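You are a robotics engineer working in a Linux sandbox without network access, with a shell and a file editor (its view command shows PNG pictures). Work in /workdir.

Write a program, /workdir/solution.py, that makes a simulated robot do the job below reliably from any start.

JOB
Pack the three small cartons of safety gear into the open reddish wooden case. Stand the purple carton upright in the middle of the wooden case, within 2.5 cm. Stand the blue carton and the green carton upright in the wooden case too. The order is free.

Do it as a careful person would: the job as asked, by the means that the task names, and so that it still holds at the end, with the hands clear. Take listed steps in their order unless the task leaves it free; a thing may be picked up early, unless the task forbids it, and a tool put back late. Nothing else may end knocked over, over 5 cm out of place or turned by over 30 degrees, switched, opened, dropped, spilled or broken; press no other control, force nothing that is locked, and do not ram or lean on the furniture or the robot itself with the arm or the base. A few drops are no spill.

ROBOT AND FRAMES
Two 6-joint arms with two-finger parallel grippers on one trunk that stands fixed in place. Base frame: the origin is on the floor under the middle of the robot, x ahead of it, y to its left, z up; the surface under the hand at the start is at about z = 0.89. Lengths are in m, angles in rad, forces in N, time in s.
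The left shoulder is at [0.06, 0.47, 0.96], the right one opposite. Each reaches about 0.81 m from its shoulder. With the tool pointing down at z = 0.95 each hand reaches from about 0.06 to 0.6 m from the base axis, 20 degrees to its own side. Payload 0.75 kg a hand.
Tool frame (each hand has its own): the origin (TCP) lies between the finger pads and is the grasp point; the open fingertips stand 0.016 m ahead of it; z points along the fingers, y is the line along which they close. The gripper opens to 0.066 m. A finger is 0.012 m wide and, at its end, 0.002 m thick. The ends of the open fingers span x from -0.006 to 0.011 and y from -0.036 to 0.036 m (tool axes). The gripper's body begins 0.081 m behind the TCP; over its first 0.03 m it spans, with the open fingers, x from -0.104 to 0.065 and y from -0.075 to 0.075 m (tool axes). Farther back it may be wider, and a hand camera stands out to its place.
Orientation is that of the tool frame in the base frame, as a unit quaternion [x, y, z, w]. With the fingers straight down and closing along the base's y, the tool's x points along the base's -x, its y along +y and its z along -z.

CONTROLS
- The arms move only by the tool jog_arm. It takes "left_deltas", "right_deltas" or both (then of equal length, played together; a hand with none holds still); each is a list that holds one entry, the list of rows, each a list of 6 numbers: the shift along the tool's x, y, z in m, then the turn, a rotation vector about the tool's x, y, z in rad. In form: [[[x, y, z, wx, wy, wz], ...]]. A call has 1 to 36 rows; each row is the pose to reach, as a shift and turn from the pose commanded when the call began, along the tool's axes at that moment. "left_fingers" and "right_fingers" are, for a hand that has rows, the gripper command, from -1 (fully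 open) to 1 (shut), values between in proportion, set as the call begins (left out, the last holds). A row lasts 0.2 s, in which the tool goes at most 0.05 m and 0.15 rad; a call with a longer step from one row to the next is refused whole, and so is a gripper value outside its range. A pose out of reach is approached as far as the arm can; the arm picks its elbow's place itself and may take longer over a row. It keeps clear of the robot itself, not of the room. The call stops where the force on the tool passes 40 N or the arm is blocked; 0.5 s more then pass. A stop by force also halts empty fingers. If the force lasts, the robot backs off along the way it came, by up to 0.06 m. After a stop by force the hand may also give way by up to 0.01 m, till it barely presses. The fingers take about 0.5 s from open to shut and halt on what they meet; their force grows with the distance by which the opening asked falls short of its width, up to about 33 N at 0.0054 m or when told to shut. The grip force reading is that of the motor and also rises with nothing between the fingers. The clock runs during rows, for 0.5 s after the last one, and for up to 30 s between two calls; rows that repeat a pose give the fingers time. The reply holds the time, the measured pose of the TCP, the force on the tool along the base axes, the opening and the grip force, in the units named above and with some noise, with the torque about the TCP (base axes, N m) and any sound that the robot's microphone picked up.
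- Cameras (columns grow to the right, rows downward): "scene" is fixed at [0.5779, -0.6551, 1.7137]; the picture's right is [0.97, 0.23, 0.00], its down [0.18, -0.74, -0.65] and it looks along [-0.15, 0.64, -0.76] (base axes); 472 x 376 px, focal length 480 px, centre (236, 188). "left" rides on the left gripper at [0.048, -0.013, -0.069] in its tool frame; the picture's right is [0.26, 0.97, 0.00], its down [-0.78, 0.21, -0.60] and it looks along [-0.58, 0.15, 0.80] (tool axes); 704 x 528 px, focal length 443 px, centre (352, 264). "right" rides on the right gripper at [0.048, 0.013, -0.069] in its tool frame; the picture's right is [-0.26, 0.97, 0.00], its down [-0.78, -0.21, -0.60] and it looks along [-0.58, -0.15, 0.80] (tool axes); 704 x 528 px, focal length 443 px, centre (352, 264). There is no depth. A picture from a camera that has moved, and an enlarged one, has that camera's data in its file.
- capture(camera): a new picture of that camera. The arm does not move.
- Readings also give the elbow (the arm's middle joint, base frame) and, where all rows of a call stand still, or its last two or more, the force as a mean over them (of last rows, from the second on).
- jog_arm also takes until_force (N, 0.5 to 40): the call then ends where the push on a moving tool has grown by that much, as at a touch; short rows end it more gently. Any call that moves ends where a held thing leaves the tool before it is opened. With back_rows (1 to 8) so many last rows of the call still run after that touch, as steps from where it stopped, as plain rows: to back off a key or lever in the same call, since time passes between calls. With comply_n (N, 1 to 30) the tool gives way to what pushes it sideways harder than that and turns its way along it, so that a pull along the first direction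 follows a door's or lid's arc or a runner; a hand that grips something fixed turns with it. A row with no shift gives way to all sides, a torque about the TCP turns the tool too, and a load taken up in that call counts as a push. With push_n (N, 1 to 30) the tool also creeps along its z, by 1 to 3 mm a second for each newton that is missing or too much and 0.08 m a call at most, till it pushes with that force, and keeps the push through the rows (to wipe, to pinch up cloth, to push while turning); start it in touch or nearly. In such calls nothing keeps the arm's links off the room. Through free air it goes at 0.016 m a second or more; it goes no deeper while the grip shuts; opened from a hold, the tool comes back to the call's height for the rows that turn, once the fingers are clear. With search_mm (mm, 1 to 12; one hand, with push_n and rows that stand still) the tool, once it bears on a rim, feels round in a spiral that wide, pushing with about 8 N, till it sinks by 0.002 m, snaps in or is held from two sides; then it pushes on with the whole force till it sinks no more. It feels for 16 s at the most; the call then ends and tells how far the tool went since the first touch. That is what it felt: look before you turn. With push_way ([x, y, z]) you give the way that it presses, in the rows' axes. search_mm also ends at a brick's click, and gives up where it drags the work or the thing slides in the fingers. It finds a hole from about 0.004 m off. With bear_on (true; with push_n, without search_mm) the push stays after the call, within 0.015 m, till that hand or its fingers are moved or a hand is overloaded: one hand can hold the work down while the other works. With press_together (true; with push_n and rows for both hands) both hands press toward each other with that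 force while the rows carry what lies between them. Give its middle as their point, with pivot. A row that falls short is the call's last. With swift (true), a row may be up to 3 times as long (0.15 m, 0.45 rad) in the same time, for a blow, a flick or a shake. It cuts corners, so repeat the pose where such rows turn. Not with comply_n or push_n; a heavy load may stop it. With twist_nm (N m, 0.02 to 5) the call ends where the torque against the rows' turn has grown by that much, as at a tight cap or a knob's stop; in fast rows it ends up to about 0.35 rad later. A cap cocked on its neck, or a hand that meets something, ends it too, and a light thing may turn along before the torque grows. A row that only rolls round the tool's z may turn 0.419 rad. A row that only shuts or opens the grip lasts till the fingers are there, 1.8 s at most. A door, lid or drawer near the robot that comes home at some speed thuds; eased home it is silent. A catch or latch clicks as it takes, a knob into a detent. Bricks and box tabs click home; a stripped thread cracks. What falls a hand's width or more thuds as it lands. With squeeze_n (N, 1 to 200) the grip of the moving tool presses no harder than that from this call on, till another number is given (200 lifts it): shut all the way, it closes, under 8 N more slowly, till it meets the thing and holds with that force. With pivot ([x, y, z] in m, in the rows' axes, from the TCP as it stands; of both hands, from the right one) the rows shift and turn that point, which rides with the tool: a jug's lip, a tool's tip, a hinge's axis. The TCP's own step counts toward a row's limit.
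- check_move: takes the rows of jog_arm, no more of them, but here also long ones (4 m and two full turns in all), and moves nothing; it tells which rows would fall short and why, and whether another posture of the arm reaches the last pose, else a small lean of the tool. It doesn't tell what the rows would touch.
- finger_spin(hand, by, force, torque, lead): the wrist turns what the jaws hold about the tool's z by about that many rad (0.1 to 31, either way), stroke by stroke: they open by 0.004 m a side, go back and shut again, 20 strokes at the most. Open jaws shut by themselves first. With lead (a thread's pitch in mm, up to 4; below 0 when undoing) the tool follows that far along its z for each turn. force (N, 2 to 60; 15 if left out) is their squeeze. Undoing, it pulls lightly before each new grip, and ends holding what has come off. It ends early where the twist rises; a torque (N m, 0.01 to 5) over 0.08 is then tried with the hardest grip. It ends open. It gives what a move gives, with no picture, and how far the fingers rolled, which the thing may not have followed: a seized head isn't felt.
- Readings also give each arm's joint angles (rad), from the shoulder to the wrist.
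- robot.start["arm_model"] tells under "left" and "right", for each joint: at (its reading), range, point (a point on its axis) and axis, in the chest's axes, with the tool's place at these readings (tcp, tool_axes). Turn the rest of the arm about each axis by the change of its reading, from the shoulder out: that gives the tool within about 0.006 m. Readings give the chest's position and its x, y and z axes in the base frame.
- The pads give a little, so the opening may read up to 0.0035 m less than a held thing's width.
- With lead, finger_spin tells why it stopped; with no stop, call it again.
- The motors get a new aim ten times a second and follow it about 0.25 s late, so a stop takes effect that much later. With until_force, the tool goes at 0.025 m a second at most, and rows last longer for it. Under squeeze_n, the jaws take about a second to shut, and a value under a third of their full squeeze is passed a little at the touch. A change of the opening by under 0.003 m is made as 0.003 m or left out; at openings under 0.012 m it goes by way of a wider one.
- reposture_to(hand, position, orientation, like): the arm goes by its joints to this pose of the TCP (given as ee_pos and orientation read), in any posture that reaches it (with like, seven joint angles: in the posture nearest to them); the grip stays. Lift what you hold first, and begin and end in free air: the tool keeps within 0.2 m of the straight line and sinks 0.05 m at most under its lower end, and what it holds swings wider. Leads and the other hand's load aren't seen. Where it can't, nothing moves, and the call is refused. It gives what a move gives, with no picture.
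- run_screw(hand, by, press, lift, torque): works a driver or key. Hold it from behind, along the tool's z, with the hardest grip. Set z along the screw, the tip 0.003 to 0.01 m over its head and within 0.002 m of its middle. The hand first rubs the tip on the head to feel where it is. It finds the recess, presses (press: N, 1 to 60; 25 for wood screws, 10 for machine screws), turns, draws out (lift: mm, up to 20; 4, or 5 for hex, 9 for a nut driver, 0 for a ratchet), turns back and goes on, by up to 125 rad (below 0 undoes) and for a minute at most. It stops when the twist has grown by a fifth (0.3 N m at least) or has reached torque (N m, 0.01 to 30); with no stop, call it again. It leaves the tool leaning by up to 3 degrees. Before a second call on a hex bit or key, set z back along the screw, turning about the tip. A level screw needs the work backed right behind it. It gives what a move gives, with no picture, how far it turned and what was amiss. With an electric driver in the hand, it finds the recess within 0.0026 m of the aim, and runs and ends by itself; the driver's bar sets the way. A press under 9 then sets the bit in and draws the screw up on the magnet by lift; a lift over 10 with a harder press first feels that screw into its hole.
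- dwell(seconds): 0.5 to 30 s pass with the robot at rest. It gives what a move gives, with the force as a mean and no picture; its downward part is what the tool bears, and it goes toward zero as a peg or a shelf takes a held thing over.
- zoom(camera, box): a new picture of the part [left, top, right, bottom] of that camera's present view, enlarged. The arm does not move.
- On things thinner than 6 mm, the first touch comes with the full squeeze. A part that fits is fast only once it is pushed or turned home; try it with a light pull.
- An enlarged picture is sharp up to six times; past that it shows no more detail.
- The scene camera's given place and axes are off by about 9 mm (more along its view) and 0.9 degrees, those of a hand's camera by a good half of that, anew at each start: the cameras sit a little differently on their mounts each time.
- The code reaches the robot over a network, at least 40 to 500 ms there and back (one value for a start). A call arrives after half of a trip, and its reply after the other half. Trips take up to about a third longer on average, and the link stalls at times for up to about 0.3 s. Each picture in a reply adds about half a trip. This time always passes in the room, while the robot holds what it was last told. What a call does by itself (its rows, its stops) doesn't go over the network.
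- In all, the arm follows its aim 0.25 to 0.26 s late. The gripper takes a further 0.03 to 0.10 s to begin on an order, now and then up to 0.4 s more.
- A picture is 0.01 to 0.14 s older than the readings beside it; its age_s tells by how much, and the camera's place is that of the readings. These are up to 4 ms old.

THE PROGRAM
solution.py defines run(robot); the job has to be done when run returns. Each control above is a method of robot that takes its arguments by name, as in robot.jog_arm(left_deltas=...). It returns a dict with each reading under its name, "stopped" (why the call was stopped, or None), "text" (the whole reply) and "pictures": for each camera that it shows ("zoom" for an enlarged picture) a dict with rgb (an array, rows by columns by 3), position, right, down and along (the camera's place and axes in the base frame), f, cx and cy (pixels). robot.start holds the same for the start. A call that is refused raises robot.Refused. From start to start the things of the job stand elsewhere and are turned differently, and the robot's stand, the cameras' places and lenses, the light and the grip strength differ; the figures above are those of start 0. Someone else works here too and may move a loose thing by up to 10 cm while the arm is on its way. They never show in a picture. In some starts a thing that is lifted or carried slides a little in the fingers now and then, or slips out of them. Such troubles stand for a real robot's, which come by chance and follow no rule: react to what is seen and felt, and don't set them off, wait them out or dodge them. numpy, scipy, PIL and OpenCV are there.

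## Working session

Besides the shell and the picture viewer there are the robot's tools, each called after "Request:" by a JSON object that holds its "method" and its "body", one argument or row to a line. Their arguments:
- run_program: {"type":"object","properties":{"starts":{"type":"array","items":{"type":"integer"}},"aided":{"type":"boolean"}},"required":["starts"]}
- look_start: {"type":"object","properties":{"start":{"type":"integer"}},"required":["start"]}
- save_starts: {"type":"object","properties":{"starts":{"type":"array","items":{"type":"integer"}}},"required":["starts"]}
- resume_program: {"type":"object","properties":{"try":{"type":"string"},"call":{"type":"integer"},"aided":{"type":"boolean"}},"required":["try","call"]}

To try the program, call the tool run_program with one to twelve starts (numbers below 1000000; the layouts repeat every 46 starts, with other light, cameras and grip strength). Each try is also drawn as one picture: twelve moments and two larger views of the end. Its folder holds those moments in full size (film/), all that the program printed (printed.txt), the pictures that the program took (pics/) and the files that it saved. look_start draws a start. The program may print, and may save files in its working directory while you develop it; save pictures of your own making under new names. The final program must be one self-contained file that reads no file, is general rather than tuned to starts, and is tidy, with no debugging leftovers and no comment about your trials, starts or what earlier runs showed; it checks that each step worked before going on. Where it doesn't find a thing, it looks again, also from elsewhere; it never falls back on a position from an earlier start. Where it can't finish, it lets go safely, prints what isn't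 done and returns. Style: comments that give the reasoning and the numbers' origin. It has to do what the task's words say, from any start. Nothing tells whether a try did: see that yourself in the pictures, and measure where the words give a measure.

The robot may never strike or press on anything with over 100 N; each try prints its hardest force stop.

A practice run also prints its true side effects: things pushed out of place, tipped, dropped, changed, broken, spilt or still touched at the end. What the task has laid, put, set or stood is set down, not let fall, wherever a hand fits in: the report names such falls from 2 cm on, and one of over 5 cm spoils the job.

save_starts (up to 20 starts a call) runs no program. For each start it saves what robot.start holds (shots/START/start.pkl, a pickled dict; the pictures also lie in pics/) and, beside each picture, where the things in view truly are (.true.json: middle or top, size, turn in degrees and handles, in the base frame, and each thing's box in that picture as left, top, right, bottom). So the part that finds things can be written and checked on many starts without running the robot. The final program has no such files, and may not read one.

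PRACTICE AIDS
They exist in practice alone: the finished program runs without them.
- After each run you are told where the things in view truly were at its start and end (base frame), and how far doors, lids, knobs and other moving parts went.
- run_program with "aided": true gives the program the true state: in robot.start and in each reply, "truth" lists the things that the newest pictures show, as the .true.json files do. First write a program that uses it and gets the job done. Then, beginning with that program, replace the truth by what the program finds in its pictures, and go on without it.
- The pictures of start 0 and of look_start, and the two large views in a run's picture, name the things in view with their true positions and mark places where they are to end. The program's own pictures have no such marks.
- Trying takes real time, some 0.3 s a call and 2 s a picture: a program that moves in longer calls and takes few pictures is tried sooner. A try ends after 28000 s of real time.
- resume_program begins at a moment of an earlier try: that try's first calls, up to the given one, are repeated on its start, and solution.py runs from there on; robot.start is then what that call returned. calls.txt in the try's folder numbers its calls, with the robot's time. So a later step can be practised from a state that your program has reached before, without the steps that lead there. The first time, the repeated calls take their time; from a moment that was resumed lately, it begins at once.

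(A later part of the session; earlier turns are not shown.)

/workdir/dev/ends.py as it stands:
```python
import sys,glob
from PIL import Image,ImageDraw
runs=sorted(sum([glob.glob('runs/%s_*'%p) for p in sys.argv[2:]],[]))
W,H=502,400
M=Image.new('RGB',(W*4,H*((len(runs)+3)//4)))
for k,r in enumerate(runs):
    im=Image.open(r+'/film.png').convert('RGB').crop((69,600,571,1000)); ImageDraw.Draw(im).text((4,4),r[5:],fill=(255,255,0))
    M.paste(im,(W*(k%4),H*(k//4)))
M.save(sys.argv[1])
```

Request:
{"method": "run_program", "body": {
  "starts": [647,648,649,650,651,652,653,654,655,656,703]
}}

```text
start 647: the program ran to its end; ended at 181 s after 126 calls; force stops 0; side effects: none; picture: runs/085_start647/film.png
truly, at the start (base frame, m): box of mask filters middle [0.376, 0.022, 0.94], turned 90.0 degrees; cherry box top [0.582, 0.157, 0.9], turned 108.0 degrees; box of nitrile gloves middle [0.335, -0.126, 0.94], turned -43.0 degrees; box of lens wipes middle [0.326, 0.164, 0.94], turned 86.0 degrees; cherry box middle [0.582, 0.157, 0.925], turned 108.0 degrees
truly, at the end (base frame, m): box of mask filters middle [0.584, 0.156, 0.95], turned 93.0 degrees; cherry box top [0.582, 0.157, 0.9], turned 108.0 degrees; box of nitrile gloves middle [0.637, 0.217, 0.95], turned -71.0 degrees; box of lens wipes middle [0.513, 0.113, 0.95], turned 78.0 degrees; sanding blank middle [0.544, 0.62, 0.905], turned 70.0 degrees; cherry box middle [0.582, 0.157, 0.925], turned 108.0 degrees
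All cartons are packed.

start 648: the program ran to its end; ended at 354 s after 224 calls; force stops 0; side effects: none; picture: runs/085_start648/film.png
truly, at the start (base frame, m): box of mask filters middle [0.383, -0.054, 0.94], turned 90.0 degrees; cherry box top [0.65, -0.099, 0.9], turned -59.0 degrees; box of nitrile gloves middle [0.3, -0.187, 0.94], turned -151.0 degrees; box of lens wipes middle [0.282, 0.162, 0.94], turned 168.0 degrees; cherry box middle [0.65, -0.099, 0.925], turned -59.0 degrees
truly, at the end (base frame, m): box of mask filters middle [0.65, -0.099, 0.95], turned 31.0 degrees; cherry box top [0.65, -0.099, 0.9], turned -59.0 degrees; box of nitrile gloves middle [0.618, -0.178, 0.95], turned -164.0 degrees; box of lens wipes middle [0.564, -0.092, 0.95], turned -134.0 degrees; hex bolt middle [0.397, 0.648, 0.898], turned 40.0 degrees; sanding blank middle [0.59, 0.552, 0.905], turned 70.0 degrees
The blue carton has slid by 0.020 m; it is set down to be taken anew.
All cartons are packed.

start 649: the program ran to its end; ended at 171 s after 130 calls; force stops 0; side effects: none; picture: runs/085_start649/film.png
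truly, at the start (base frame, m): box of mask filters middle [0.297, 0.061, 0.94], turned 90.0 degrees; cherry box top [0.599, -0.155, 0.9], turned 170.0 degrees; box of nitrile gloves middle [0.339, -0.115, 0.94], turned 111.0 degrees; box of lens wipes middle [0.481, 0.072, 0.94], turned -162.0 degrees; cherry box middle [0.599, -0.155, 0.925], turned 170.0 degrees
truly, at the end (base frame, m): box of mask filters middle [0.597, -0.157, 0.95], turned 35.0 degrees; cherry box top [0.599, -0.155, 0.9], turned 170.0 degrees; box of nitrile gloves middle [0.618, -0.229, 0.95], turned 64.0 degrees; box of lens wipes middle [0.571, -0.077, 0.95], turned 170.0 degrees; hex bolt middle [0.397, 0.548, 0.898], turned 40.0 degrees; sanding blank middle [0.59, 0.556, 0.905], turned 70.0 degrees; cedar offcut middle [0.298, 0.75, 0.899], turned 87.0 degrees
truly, parts that move: tailstock crank turns from 0 (shut) to 1440 (open) degrees: 0 at the start, 0 to 0 on the way, 0 at the end
All cartons are packed.

start 650: the program ran to its end; ended at 149 s after 121 calls; force stops 0; side effects: none; picture: runs/085_start650/film.png
truly, at the start (base frame, m): box of mask filters middle [0.312, -0.195, 0.94], turned 90.0 degrees; box of nitrile gloves middle [0.47, -0.129, 0.94], turned 81.0 degrees; box of lens wipes middle [0.284, 0.016, 0.94], turned -48.0 degrees; cherry box middle [0.688, -0.069, 0.925], turned -17.0 degrees
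truly, at the end (base frame, m): box of mask filters middle [0.685, -0.066, 0.95], turned 44.0 degrees; cherry box top [0.688, -0.069, 0.9], turned -17.0 degrees; box of nitrile gloves middle [0.708, -0.147, 0.95], turned 58.0 degrees; box of lens wipes middle [0.627, -0.133, 0.95], turned -136.0 degrees; hex bolt middle [0.397, 0.648, 0.898], turned 40.0 degrees; sanding blank middle [0.59, 0.474, 0.905], turned 70.0 degrees
All cartons are packed.

start 651: the program ran to its end; ended at 208 s after 126 calls; force stops 0; side effects: none; picture: runs/085_start651/film.png
truly, at the start (base frame, m): box of mask filters middle [0.361, -0.006, 0.94], turned 90.0 degrees; cherry box top [0.58, 0.019, 0.9], turned 95.0 degrees; box of nitrile gloves middle [0.297, -0.196, 0.94], turned 59.0 degrees; box of lens wipes middle [0.291, 0.099, 0.94], turned -8.0 degrees; cherry box middle [0.58, 0.019, 0.925], turned 95.0 degrees
truly, at the end (base frame, m): box of mask filters middle [0.584, 0.017, 0.95], turned 34.0 degrees; cherry box top [0.58, 0.019, 0.9], turned 95.0 degrees; box of nitrile gloves middle [0.503, -0.028, 0.95], turned 36.0 degrees; box of lens wipes middle [0.497, 0.054, 0.95], turned 6.0 degrees; sanding blank middle [0.522, 0.52, 0.905], turned 70.0 degrees; hex bolt middle [0.397, 0.648, 0.898], turned 40.0 degrees
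All cartons are packed.

start 652: the program ran to its end; ended at 182 s after 132 calls; force stops 0; side effects: none; picture: runs/085_start652/film.png
truly, at the start (base frame, m): box of mask filters middle [0.453, -0.029, 0.94], turned 90.0 degrees; cherry box top [0.665, 0.072, 0.9], turned 12.0 degrees; box of nitrile gloves middle [0.368, -0.02, 0.94], turned -174.0 degrees; box of lens wipes middle [0.445, 0.217, 0.94], turned -70.0 degrees; wrench middle [0.439, -0.78, 0.893], turned 20.0 degrees; cherry box middle [0.665, 0.072, 0.925], turned 12.0 degrees
truly, at the end (base frame, m): box of mask filters middle [0.665, 0.074, 0.95], turned 133.0 degrees; cherry box top [0.665, 0.072, 0.9], turned 12.0 degrees; box of nitrile gloves middle [0.638, -0.004, 0.95], turned -139.0 degrees; box of lens wipes middle [0.626, 0.156, 0.95], turned -3.0 degrees
All cartons are packed.

start 653: the program ran to its end; ended at 185 s after 135 calls; force stops 0; side effects: none; picture: runs/085_start653/film.png
truly, at the start (base frame, m): box of mask filters middle [0.423, 0.063, 0.94], turned 90.0 degrees; cherry box top [0.716, 0.231, 0.9], turned -103.0 degrees; box of nitrile gloves middle [0.468, -0.078, 0.94], turned -37.0 degrees; box of lens wipes middle [0.426, 0.226, 0.94], turned 46.0 degrees; cherry box middle [0.716, 0.231, 0.925], turned -103.0 degrees
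truly, at the end (base frame, m): box of mask filters middle [0.717, 0.227, 0.95], turned 167.0 degrees; cherry box top [0.716, 0.231, 0.9], turned -103.0 degrees; box of nitrile gloves middle [0.648, 0.284, 0.95], turned -58.0 degrees; box of lens wipes middle [0.63, 0.211, 0.95], turned -42.0 degrees; hex bolt middle [0.497, 0.648, 0.898], turned 40.0 degrees
All cartons are packed.

start 654: the program ran to its end; ended at 151 s after 125 calls; force stops 0; side effects: none; picture: runs/085_start654/film.png
truly, at the start (base frame, m): box of mask filters middle [0.29, 0.074, 0.94], turned 90.0 degrees; cherry box top [0.704, 0.169, 0.9], turned -18.0 degrees; box of nitrile gloves middle [0.363, 0.016, 0.94], turned 49.0 degrees; box of lens wipes middle [0.349, 0.26, 0.94], turned -37.0 degrees
truly, at the end (base frame, m): box of mask filters middle [0.704, 0.166, 0.95], turned 162.0 degrees; cherry box top [0.704, 0.169, 0.9], turned -18.0 degrees; box of nitrile gloves middle [0.645, 0.112, 0.95], turned 162.0 degrees; box of lens wipes middle [0.687, 0.247, 0.95], turned -17.0 degrees
All cartons are packed.

start 655: the program ran to its end; ended at 175 s after 123 calls; force stops 0; side effects: none; picture: runs/085_start655/film.png
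truly, at the start (base frame, m): box of mask filters middle [0.277, -0.018, 0.94], turned 90.0 degrees; cherry box top [0.585, 0.116, 0.9], turned 165.0 degrees; box of nitrile gloves middle [0.359, -0.001, 0.94], turned -133.0 degrees; box of lens wipes middle [0.289, 0.106, 0.94], turned 140.0 degrees; cherry box middle [0.585, 0.116, 0.925], turned 165.0 degrees
truly, at the end (base frame, m): box of mask filters middle [0.585, 0.116, 0.95], turned 166.0 degrees; cherry box top [0.585, 0.116, 0.9], turned 165.0 degrees; box of nitrile gloves middle [0.636, 0.187, 0.95], turned 15.0 degrees; box of lens wipes middle [0.603, 0.03, 0.95], turned 136.0 degrees; sanding blank middle [0.542, 0.57, 0.905], turned 70.0 degrees; hex bolt middle [0.397, 0.698, 0.898], turned 40.0 degrees
All cartons are packed.

start 656: the program ran to its end; ended at 171 s after 123 calls; force stops 0; side effects: none; picture: runs/085_start656/film.png
truly, at the start (base frame, m): box of mask filters middle [0.374, -0.18, 0.94], turned 90.0 degrees; cherry box top [0.57, -0.233, 0.9], turned 6.0 degrees; box of nitrile gloves middle [0.383, -0.336, 0.94], turned 131.0 degrees; box of lens wipes middle [0.419, 0.125, 0.94], turned -120.0 degrees; cherry box middle [0.57, -0.233, 0.925], turned 6.0 degrees
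truly, at the end (base frame, m): box of mask filters middle [0.569, -0.236, 0.95], turned -145.0 degrees; cherry box top [0.57, -0.233, 0.9], turned 6.0 degrees; box of nitrile gloves middle [0.608, -0.302, 0.95], turned -99.0 degrees; box of lens wipes middle [0.533, -0.163, 0.95], turned -173.0 degrees; sanding blank middle [0.59, 0.444, 0.905], turned 70.0 degrees; cherry box middle [0.57, -0.233, 0.925], turned 6.0 degrees
All cartons are packed.

start 703: the program ran to its end; ended at 178 s after 130 calls; force stops 0; side effects: none; picture: runs/085_start703/film.png
truly, at the start (base frame, m): box of mask filters middle [0.269, -0.14, 0.94], turned 90.0 degrees; cherry box top [0.476, 0.016, 0.9], turned -112.0 degrees; box of nitrile gloves middle [0.282, -0.254, 0.94], turned -74.0 degrees; box of lens wipes middle [0.27, 0.07, 0.94], turned 90.0 degrees; cherry box middle [0.476, 0.016, 0.925], turned -112.0 degrees
truly, at the end (base frame, m): box of mask filters middle [0.476, 0.016, 0.95], turned 143.0 degrees; cherry box top [0.476, 0.016, 0.9], turned -112.0 degrees; box of nitrile gloves middle [0.539, -0.04, 0.95], turned -127.0 degrees; box of lens wipes middle [0.397, 0.007, 0.95], turned 143.0 degrees; sanding blank middle [0.45, 0.52, 0.905], turned 70.0 degrees
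All cartons are packed.
```

```bash
cd /workdir && md5sum solution.py runs/08[2-5]_*/solution.py | cut -d' ' -f1 | sort | uniq -c && grep -nE 'open\(|pickle|truth|import ' solution.py; echo; cat runs/08[2-5]_*/printed.txt | sed 's/by 0\.[0-9]* m/by X/' | sort | uniq -c | sort -rn; echo; grep -H "has slid" runs/08[2-5]_*/printed.txt | cut -c6-90; python dev/ends.py dev/a.png 083 && python dev/ends.py dev/b.png 084 && python dev/ends.py dev/h.png 085
```

```text
     47 3564b823b27bf6c6816e5266f3ce82a9
12:import functools
13:import itertools
14:from collections import Counter, namedtuple
16:import cv2
17:import numpy as np
18:from numpy.linalg import inv, norm
19:from scipy.spatial.transform import Rotation

     46 All cartons are packed.
      4 The purple carton has slid by X; it is set down to be taken anew.
      3 Trying anew: the way to the green carton's spot is not as planned
      2 Trying anew: the way to the purple carton's spot is not as planned
      2 The blue carton has slid by X; it is set down to be taken anew.
      1 Trying anew: the left arm was stopped in row 8 (left hand): the held thing left the tool; the commanded pose is now the measured one
      1 The green carton has slid by X; it is set down to be taken anew.

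082_start616/printed.txt:The purple carton has slid by 0.066 m; it is set down to be 
082_start621/printed.txt:The blue carton has slid by 0.023 m; it is set down to be ta
084_start640/printed.txt:The purple carton has slid by 0.042 m; it is set down to be 
084_start640/printed.txt:The green carton has slid by 0.028 m; it is set down to be t
084_start642/printed.txt:The purple carton has slid by 0.046 m; it is set down to be 
084_start642/printed.txt:The purple carton has slid by 0.066 m; it is set down to be 
085_start648/printed.txt:The blue carton has slid by 0.020 m; it is set down to be ta
```

View /workdir/dev/a.png

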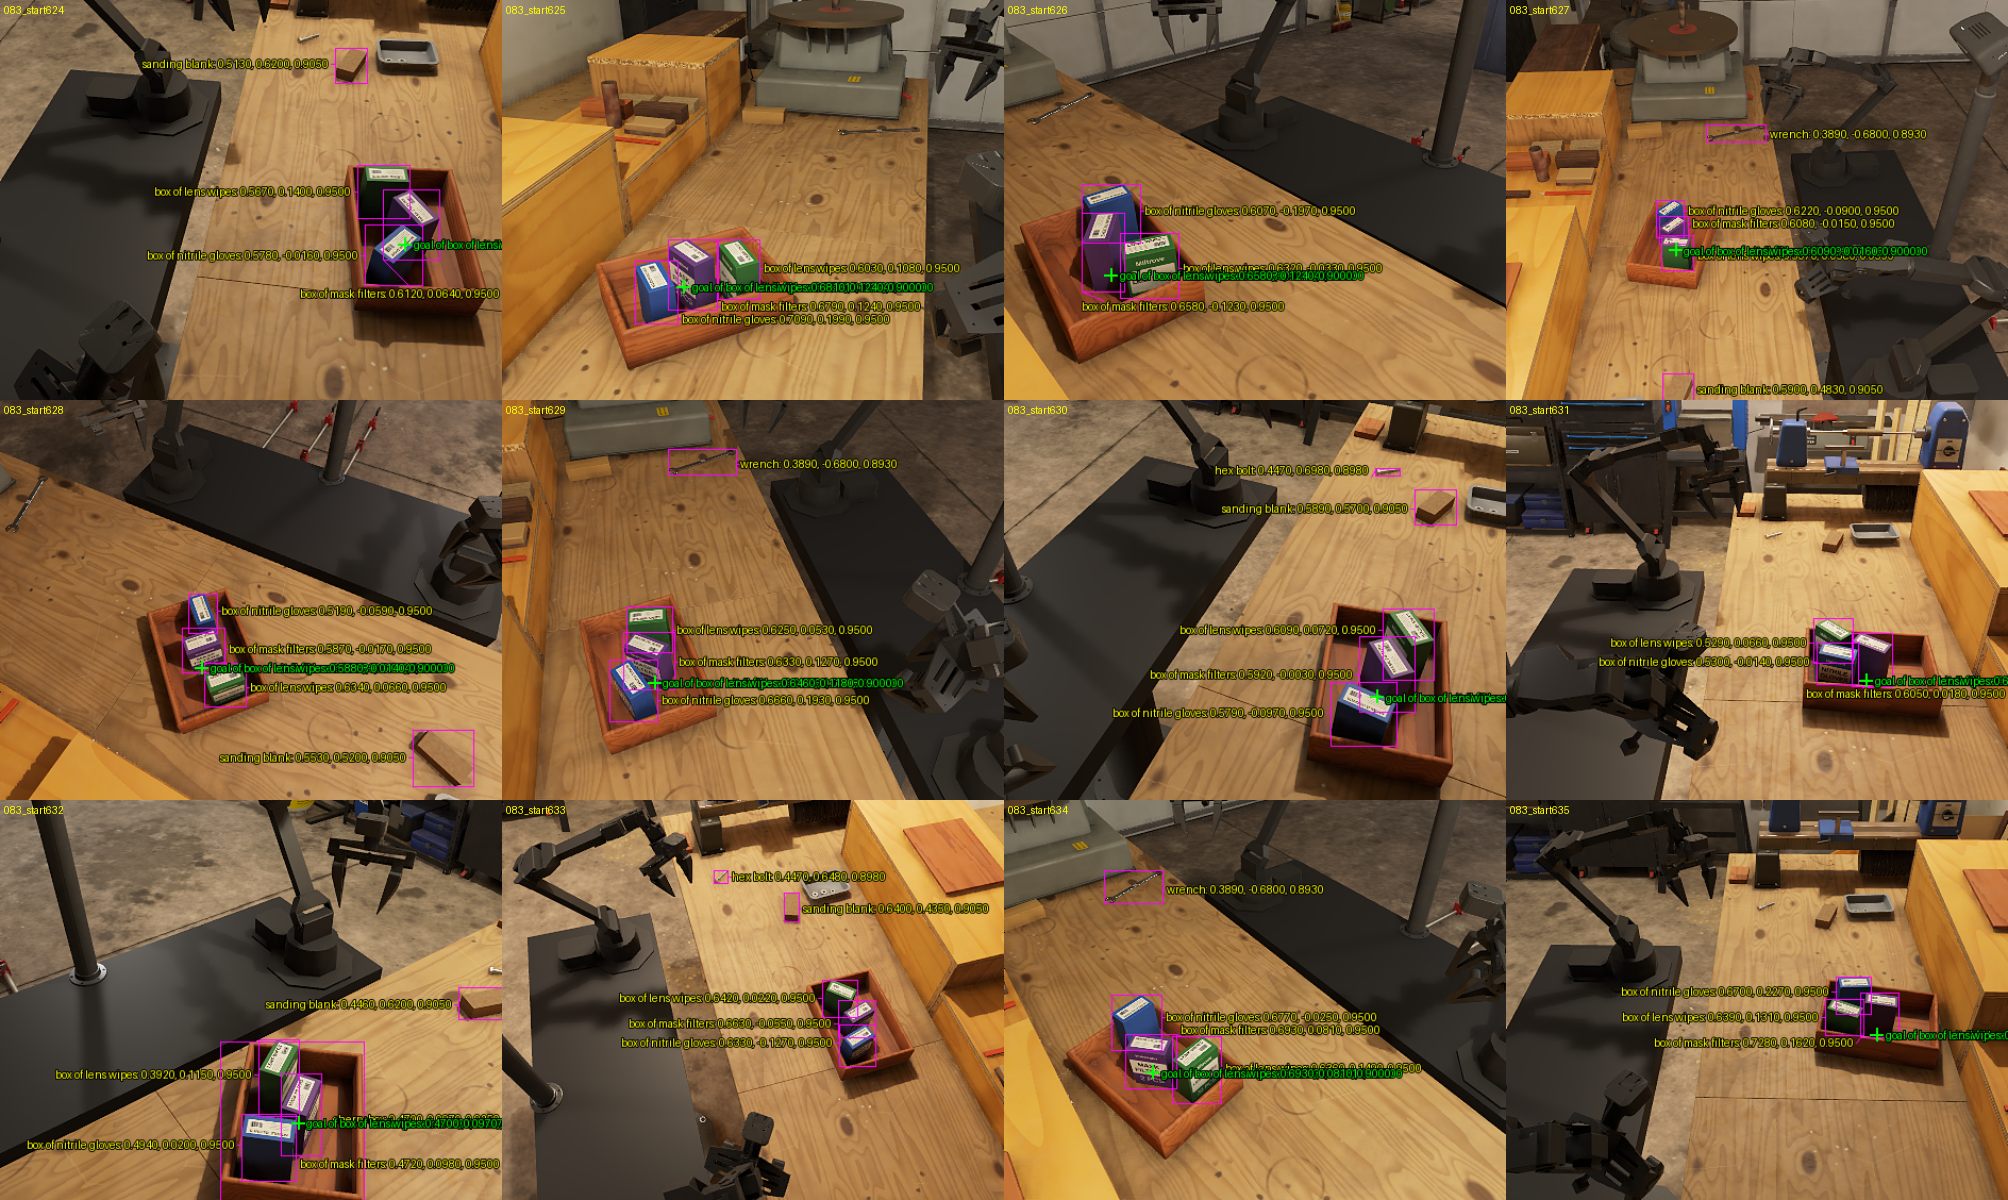

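View /workdir/dev/b.png

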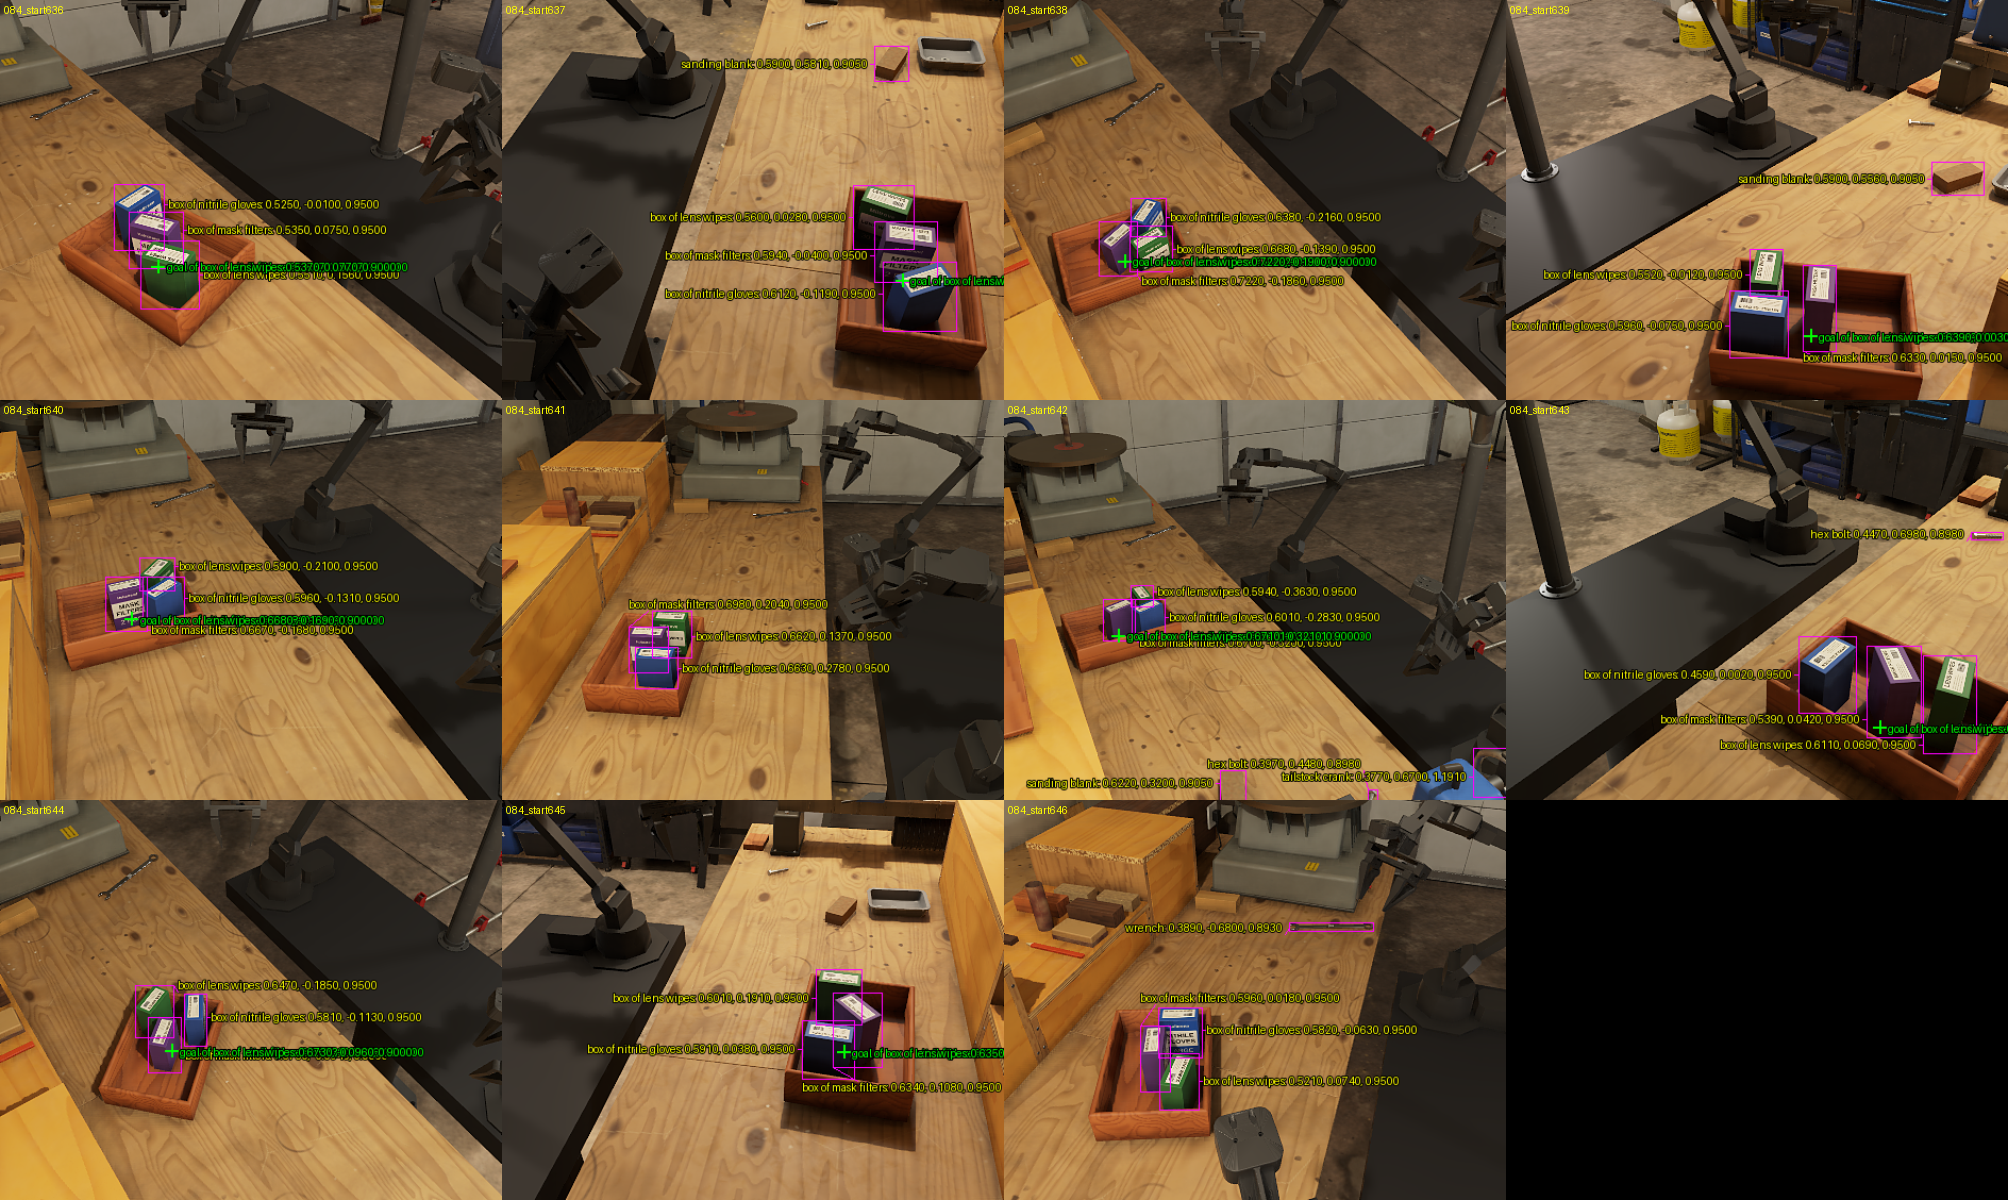

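View /workdir/dev/h.png

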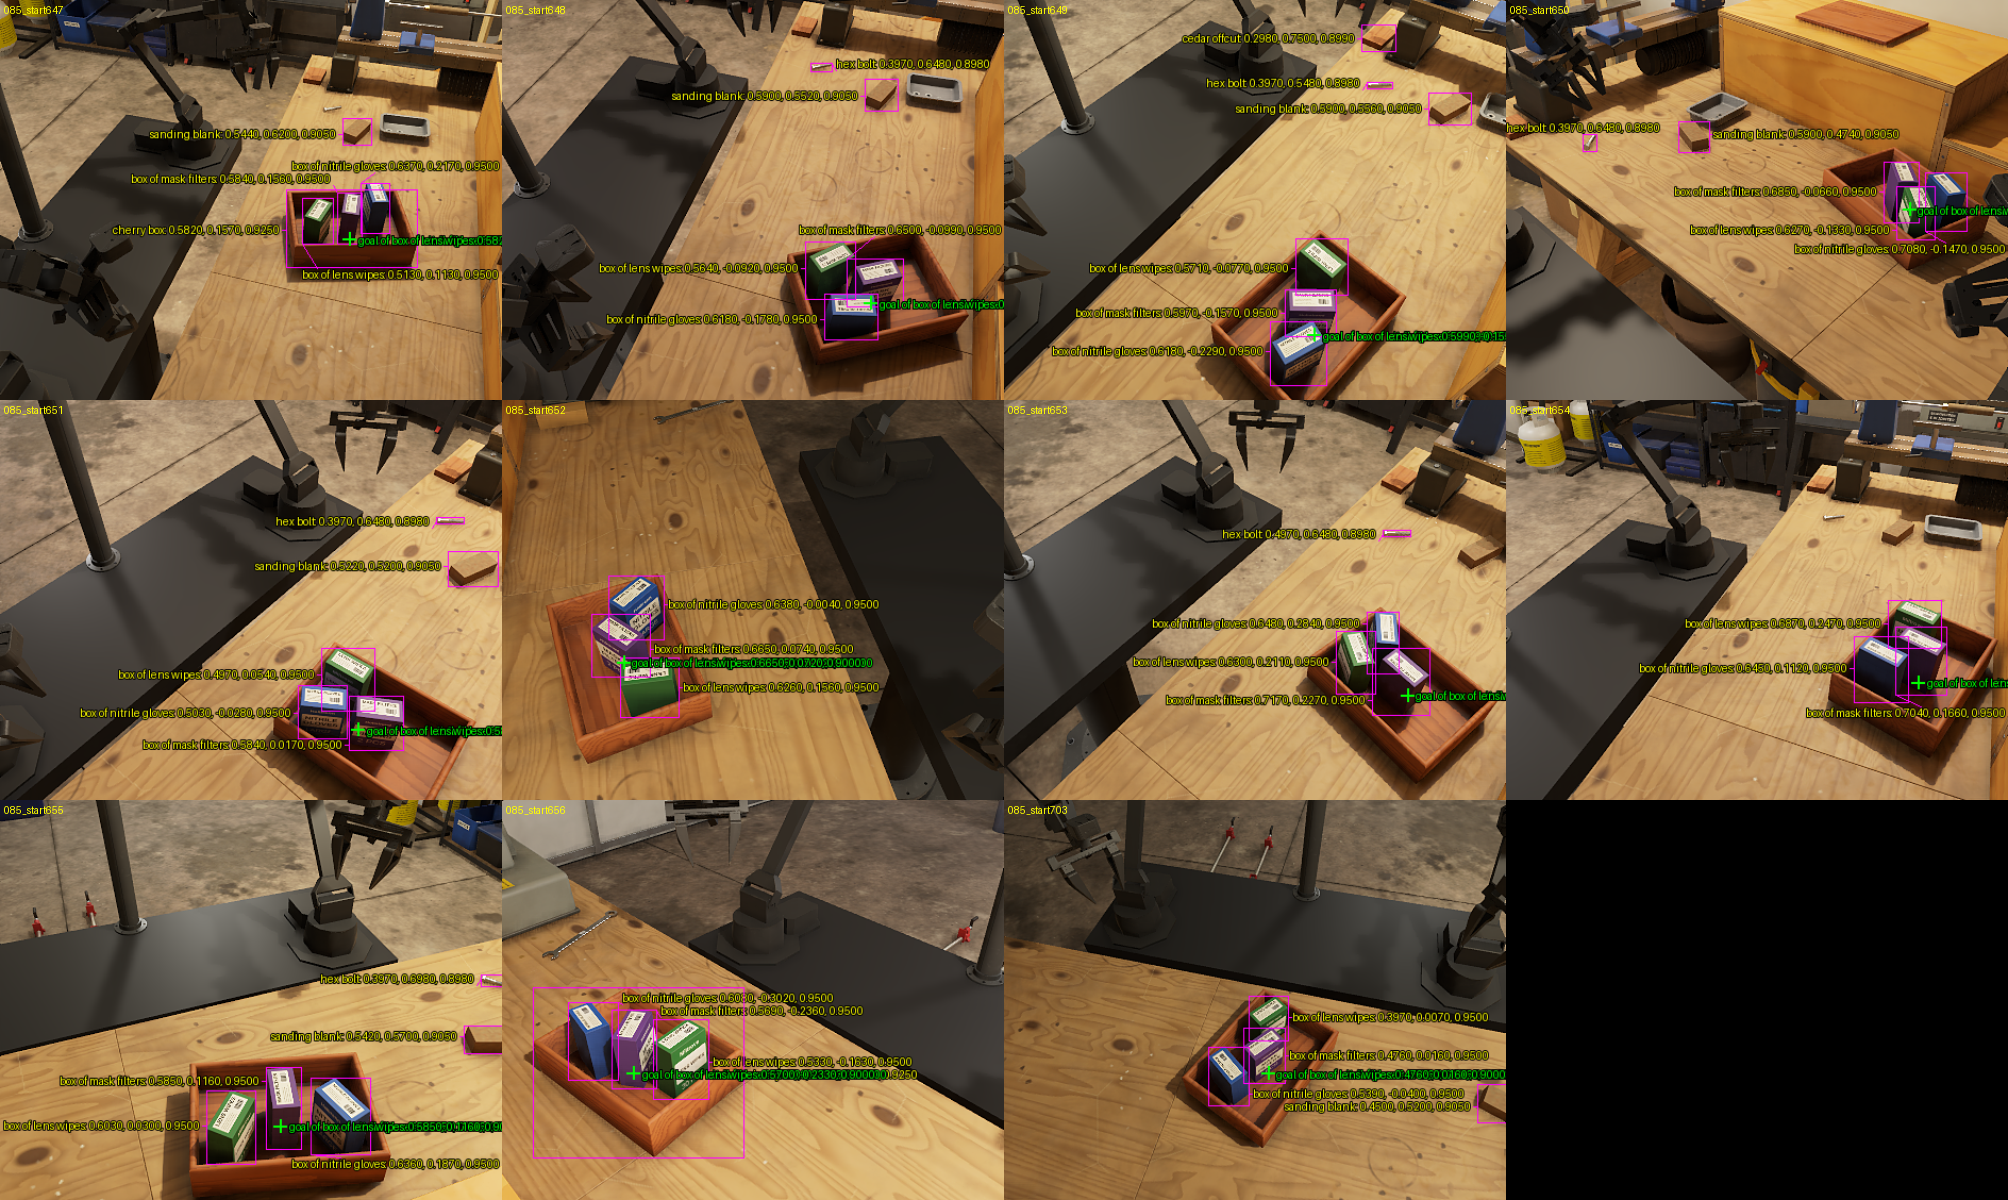

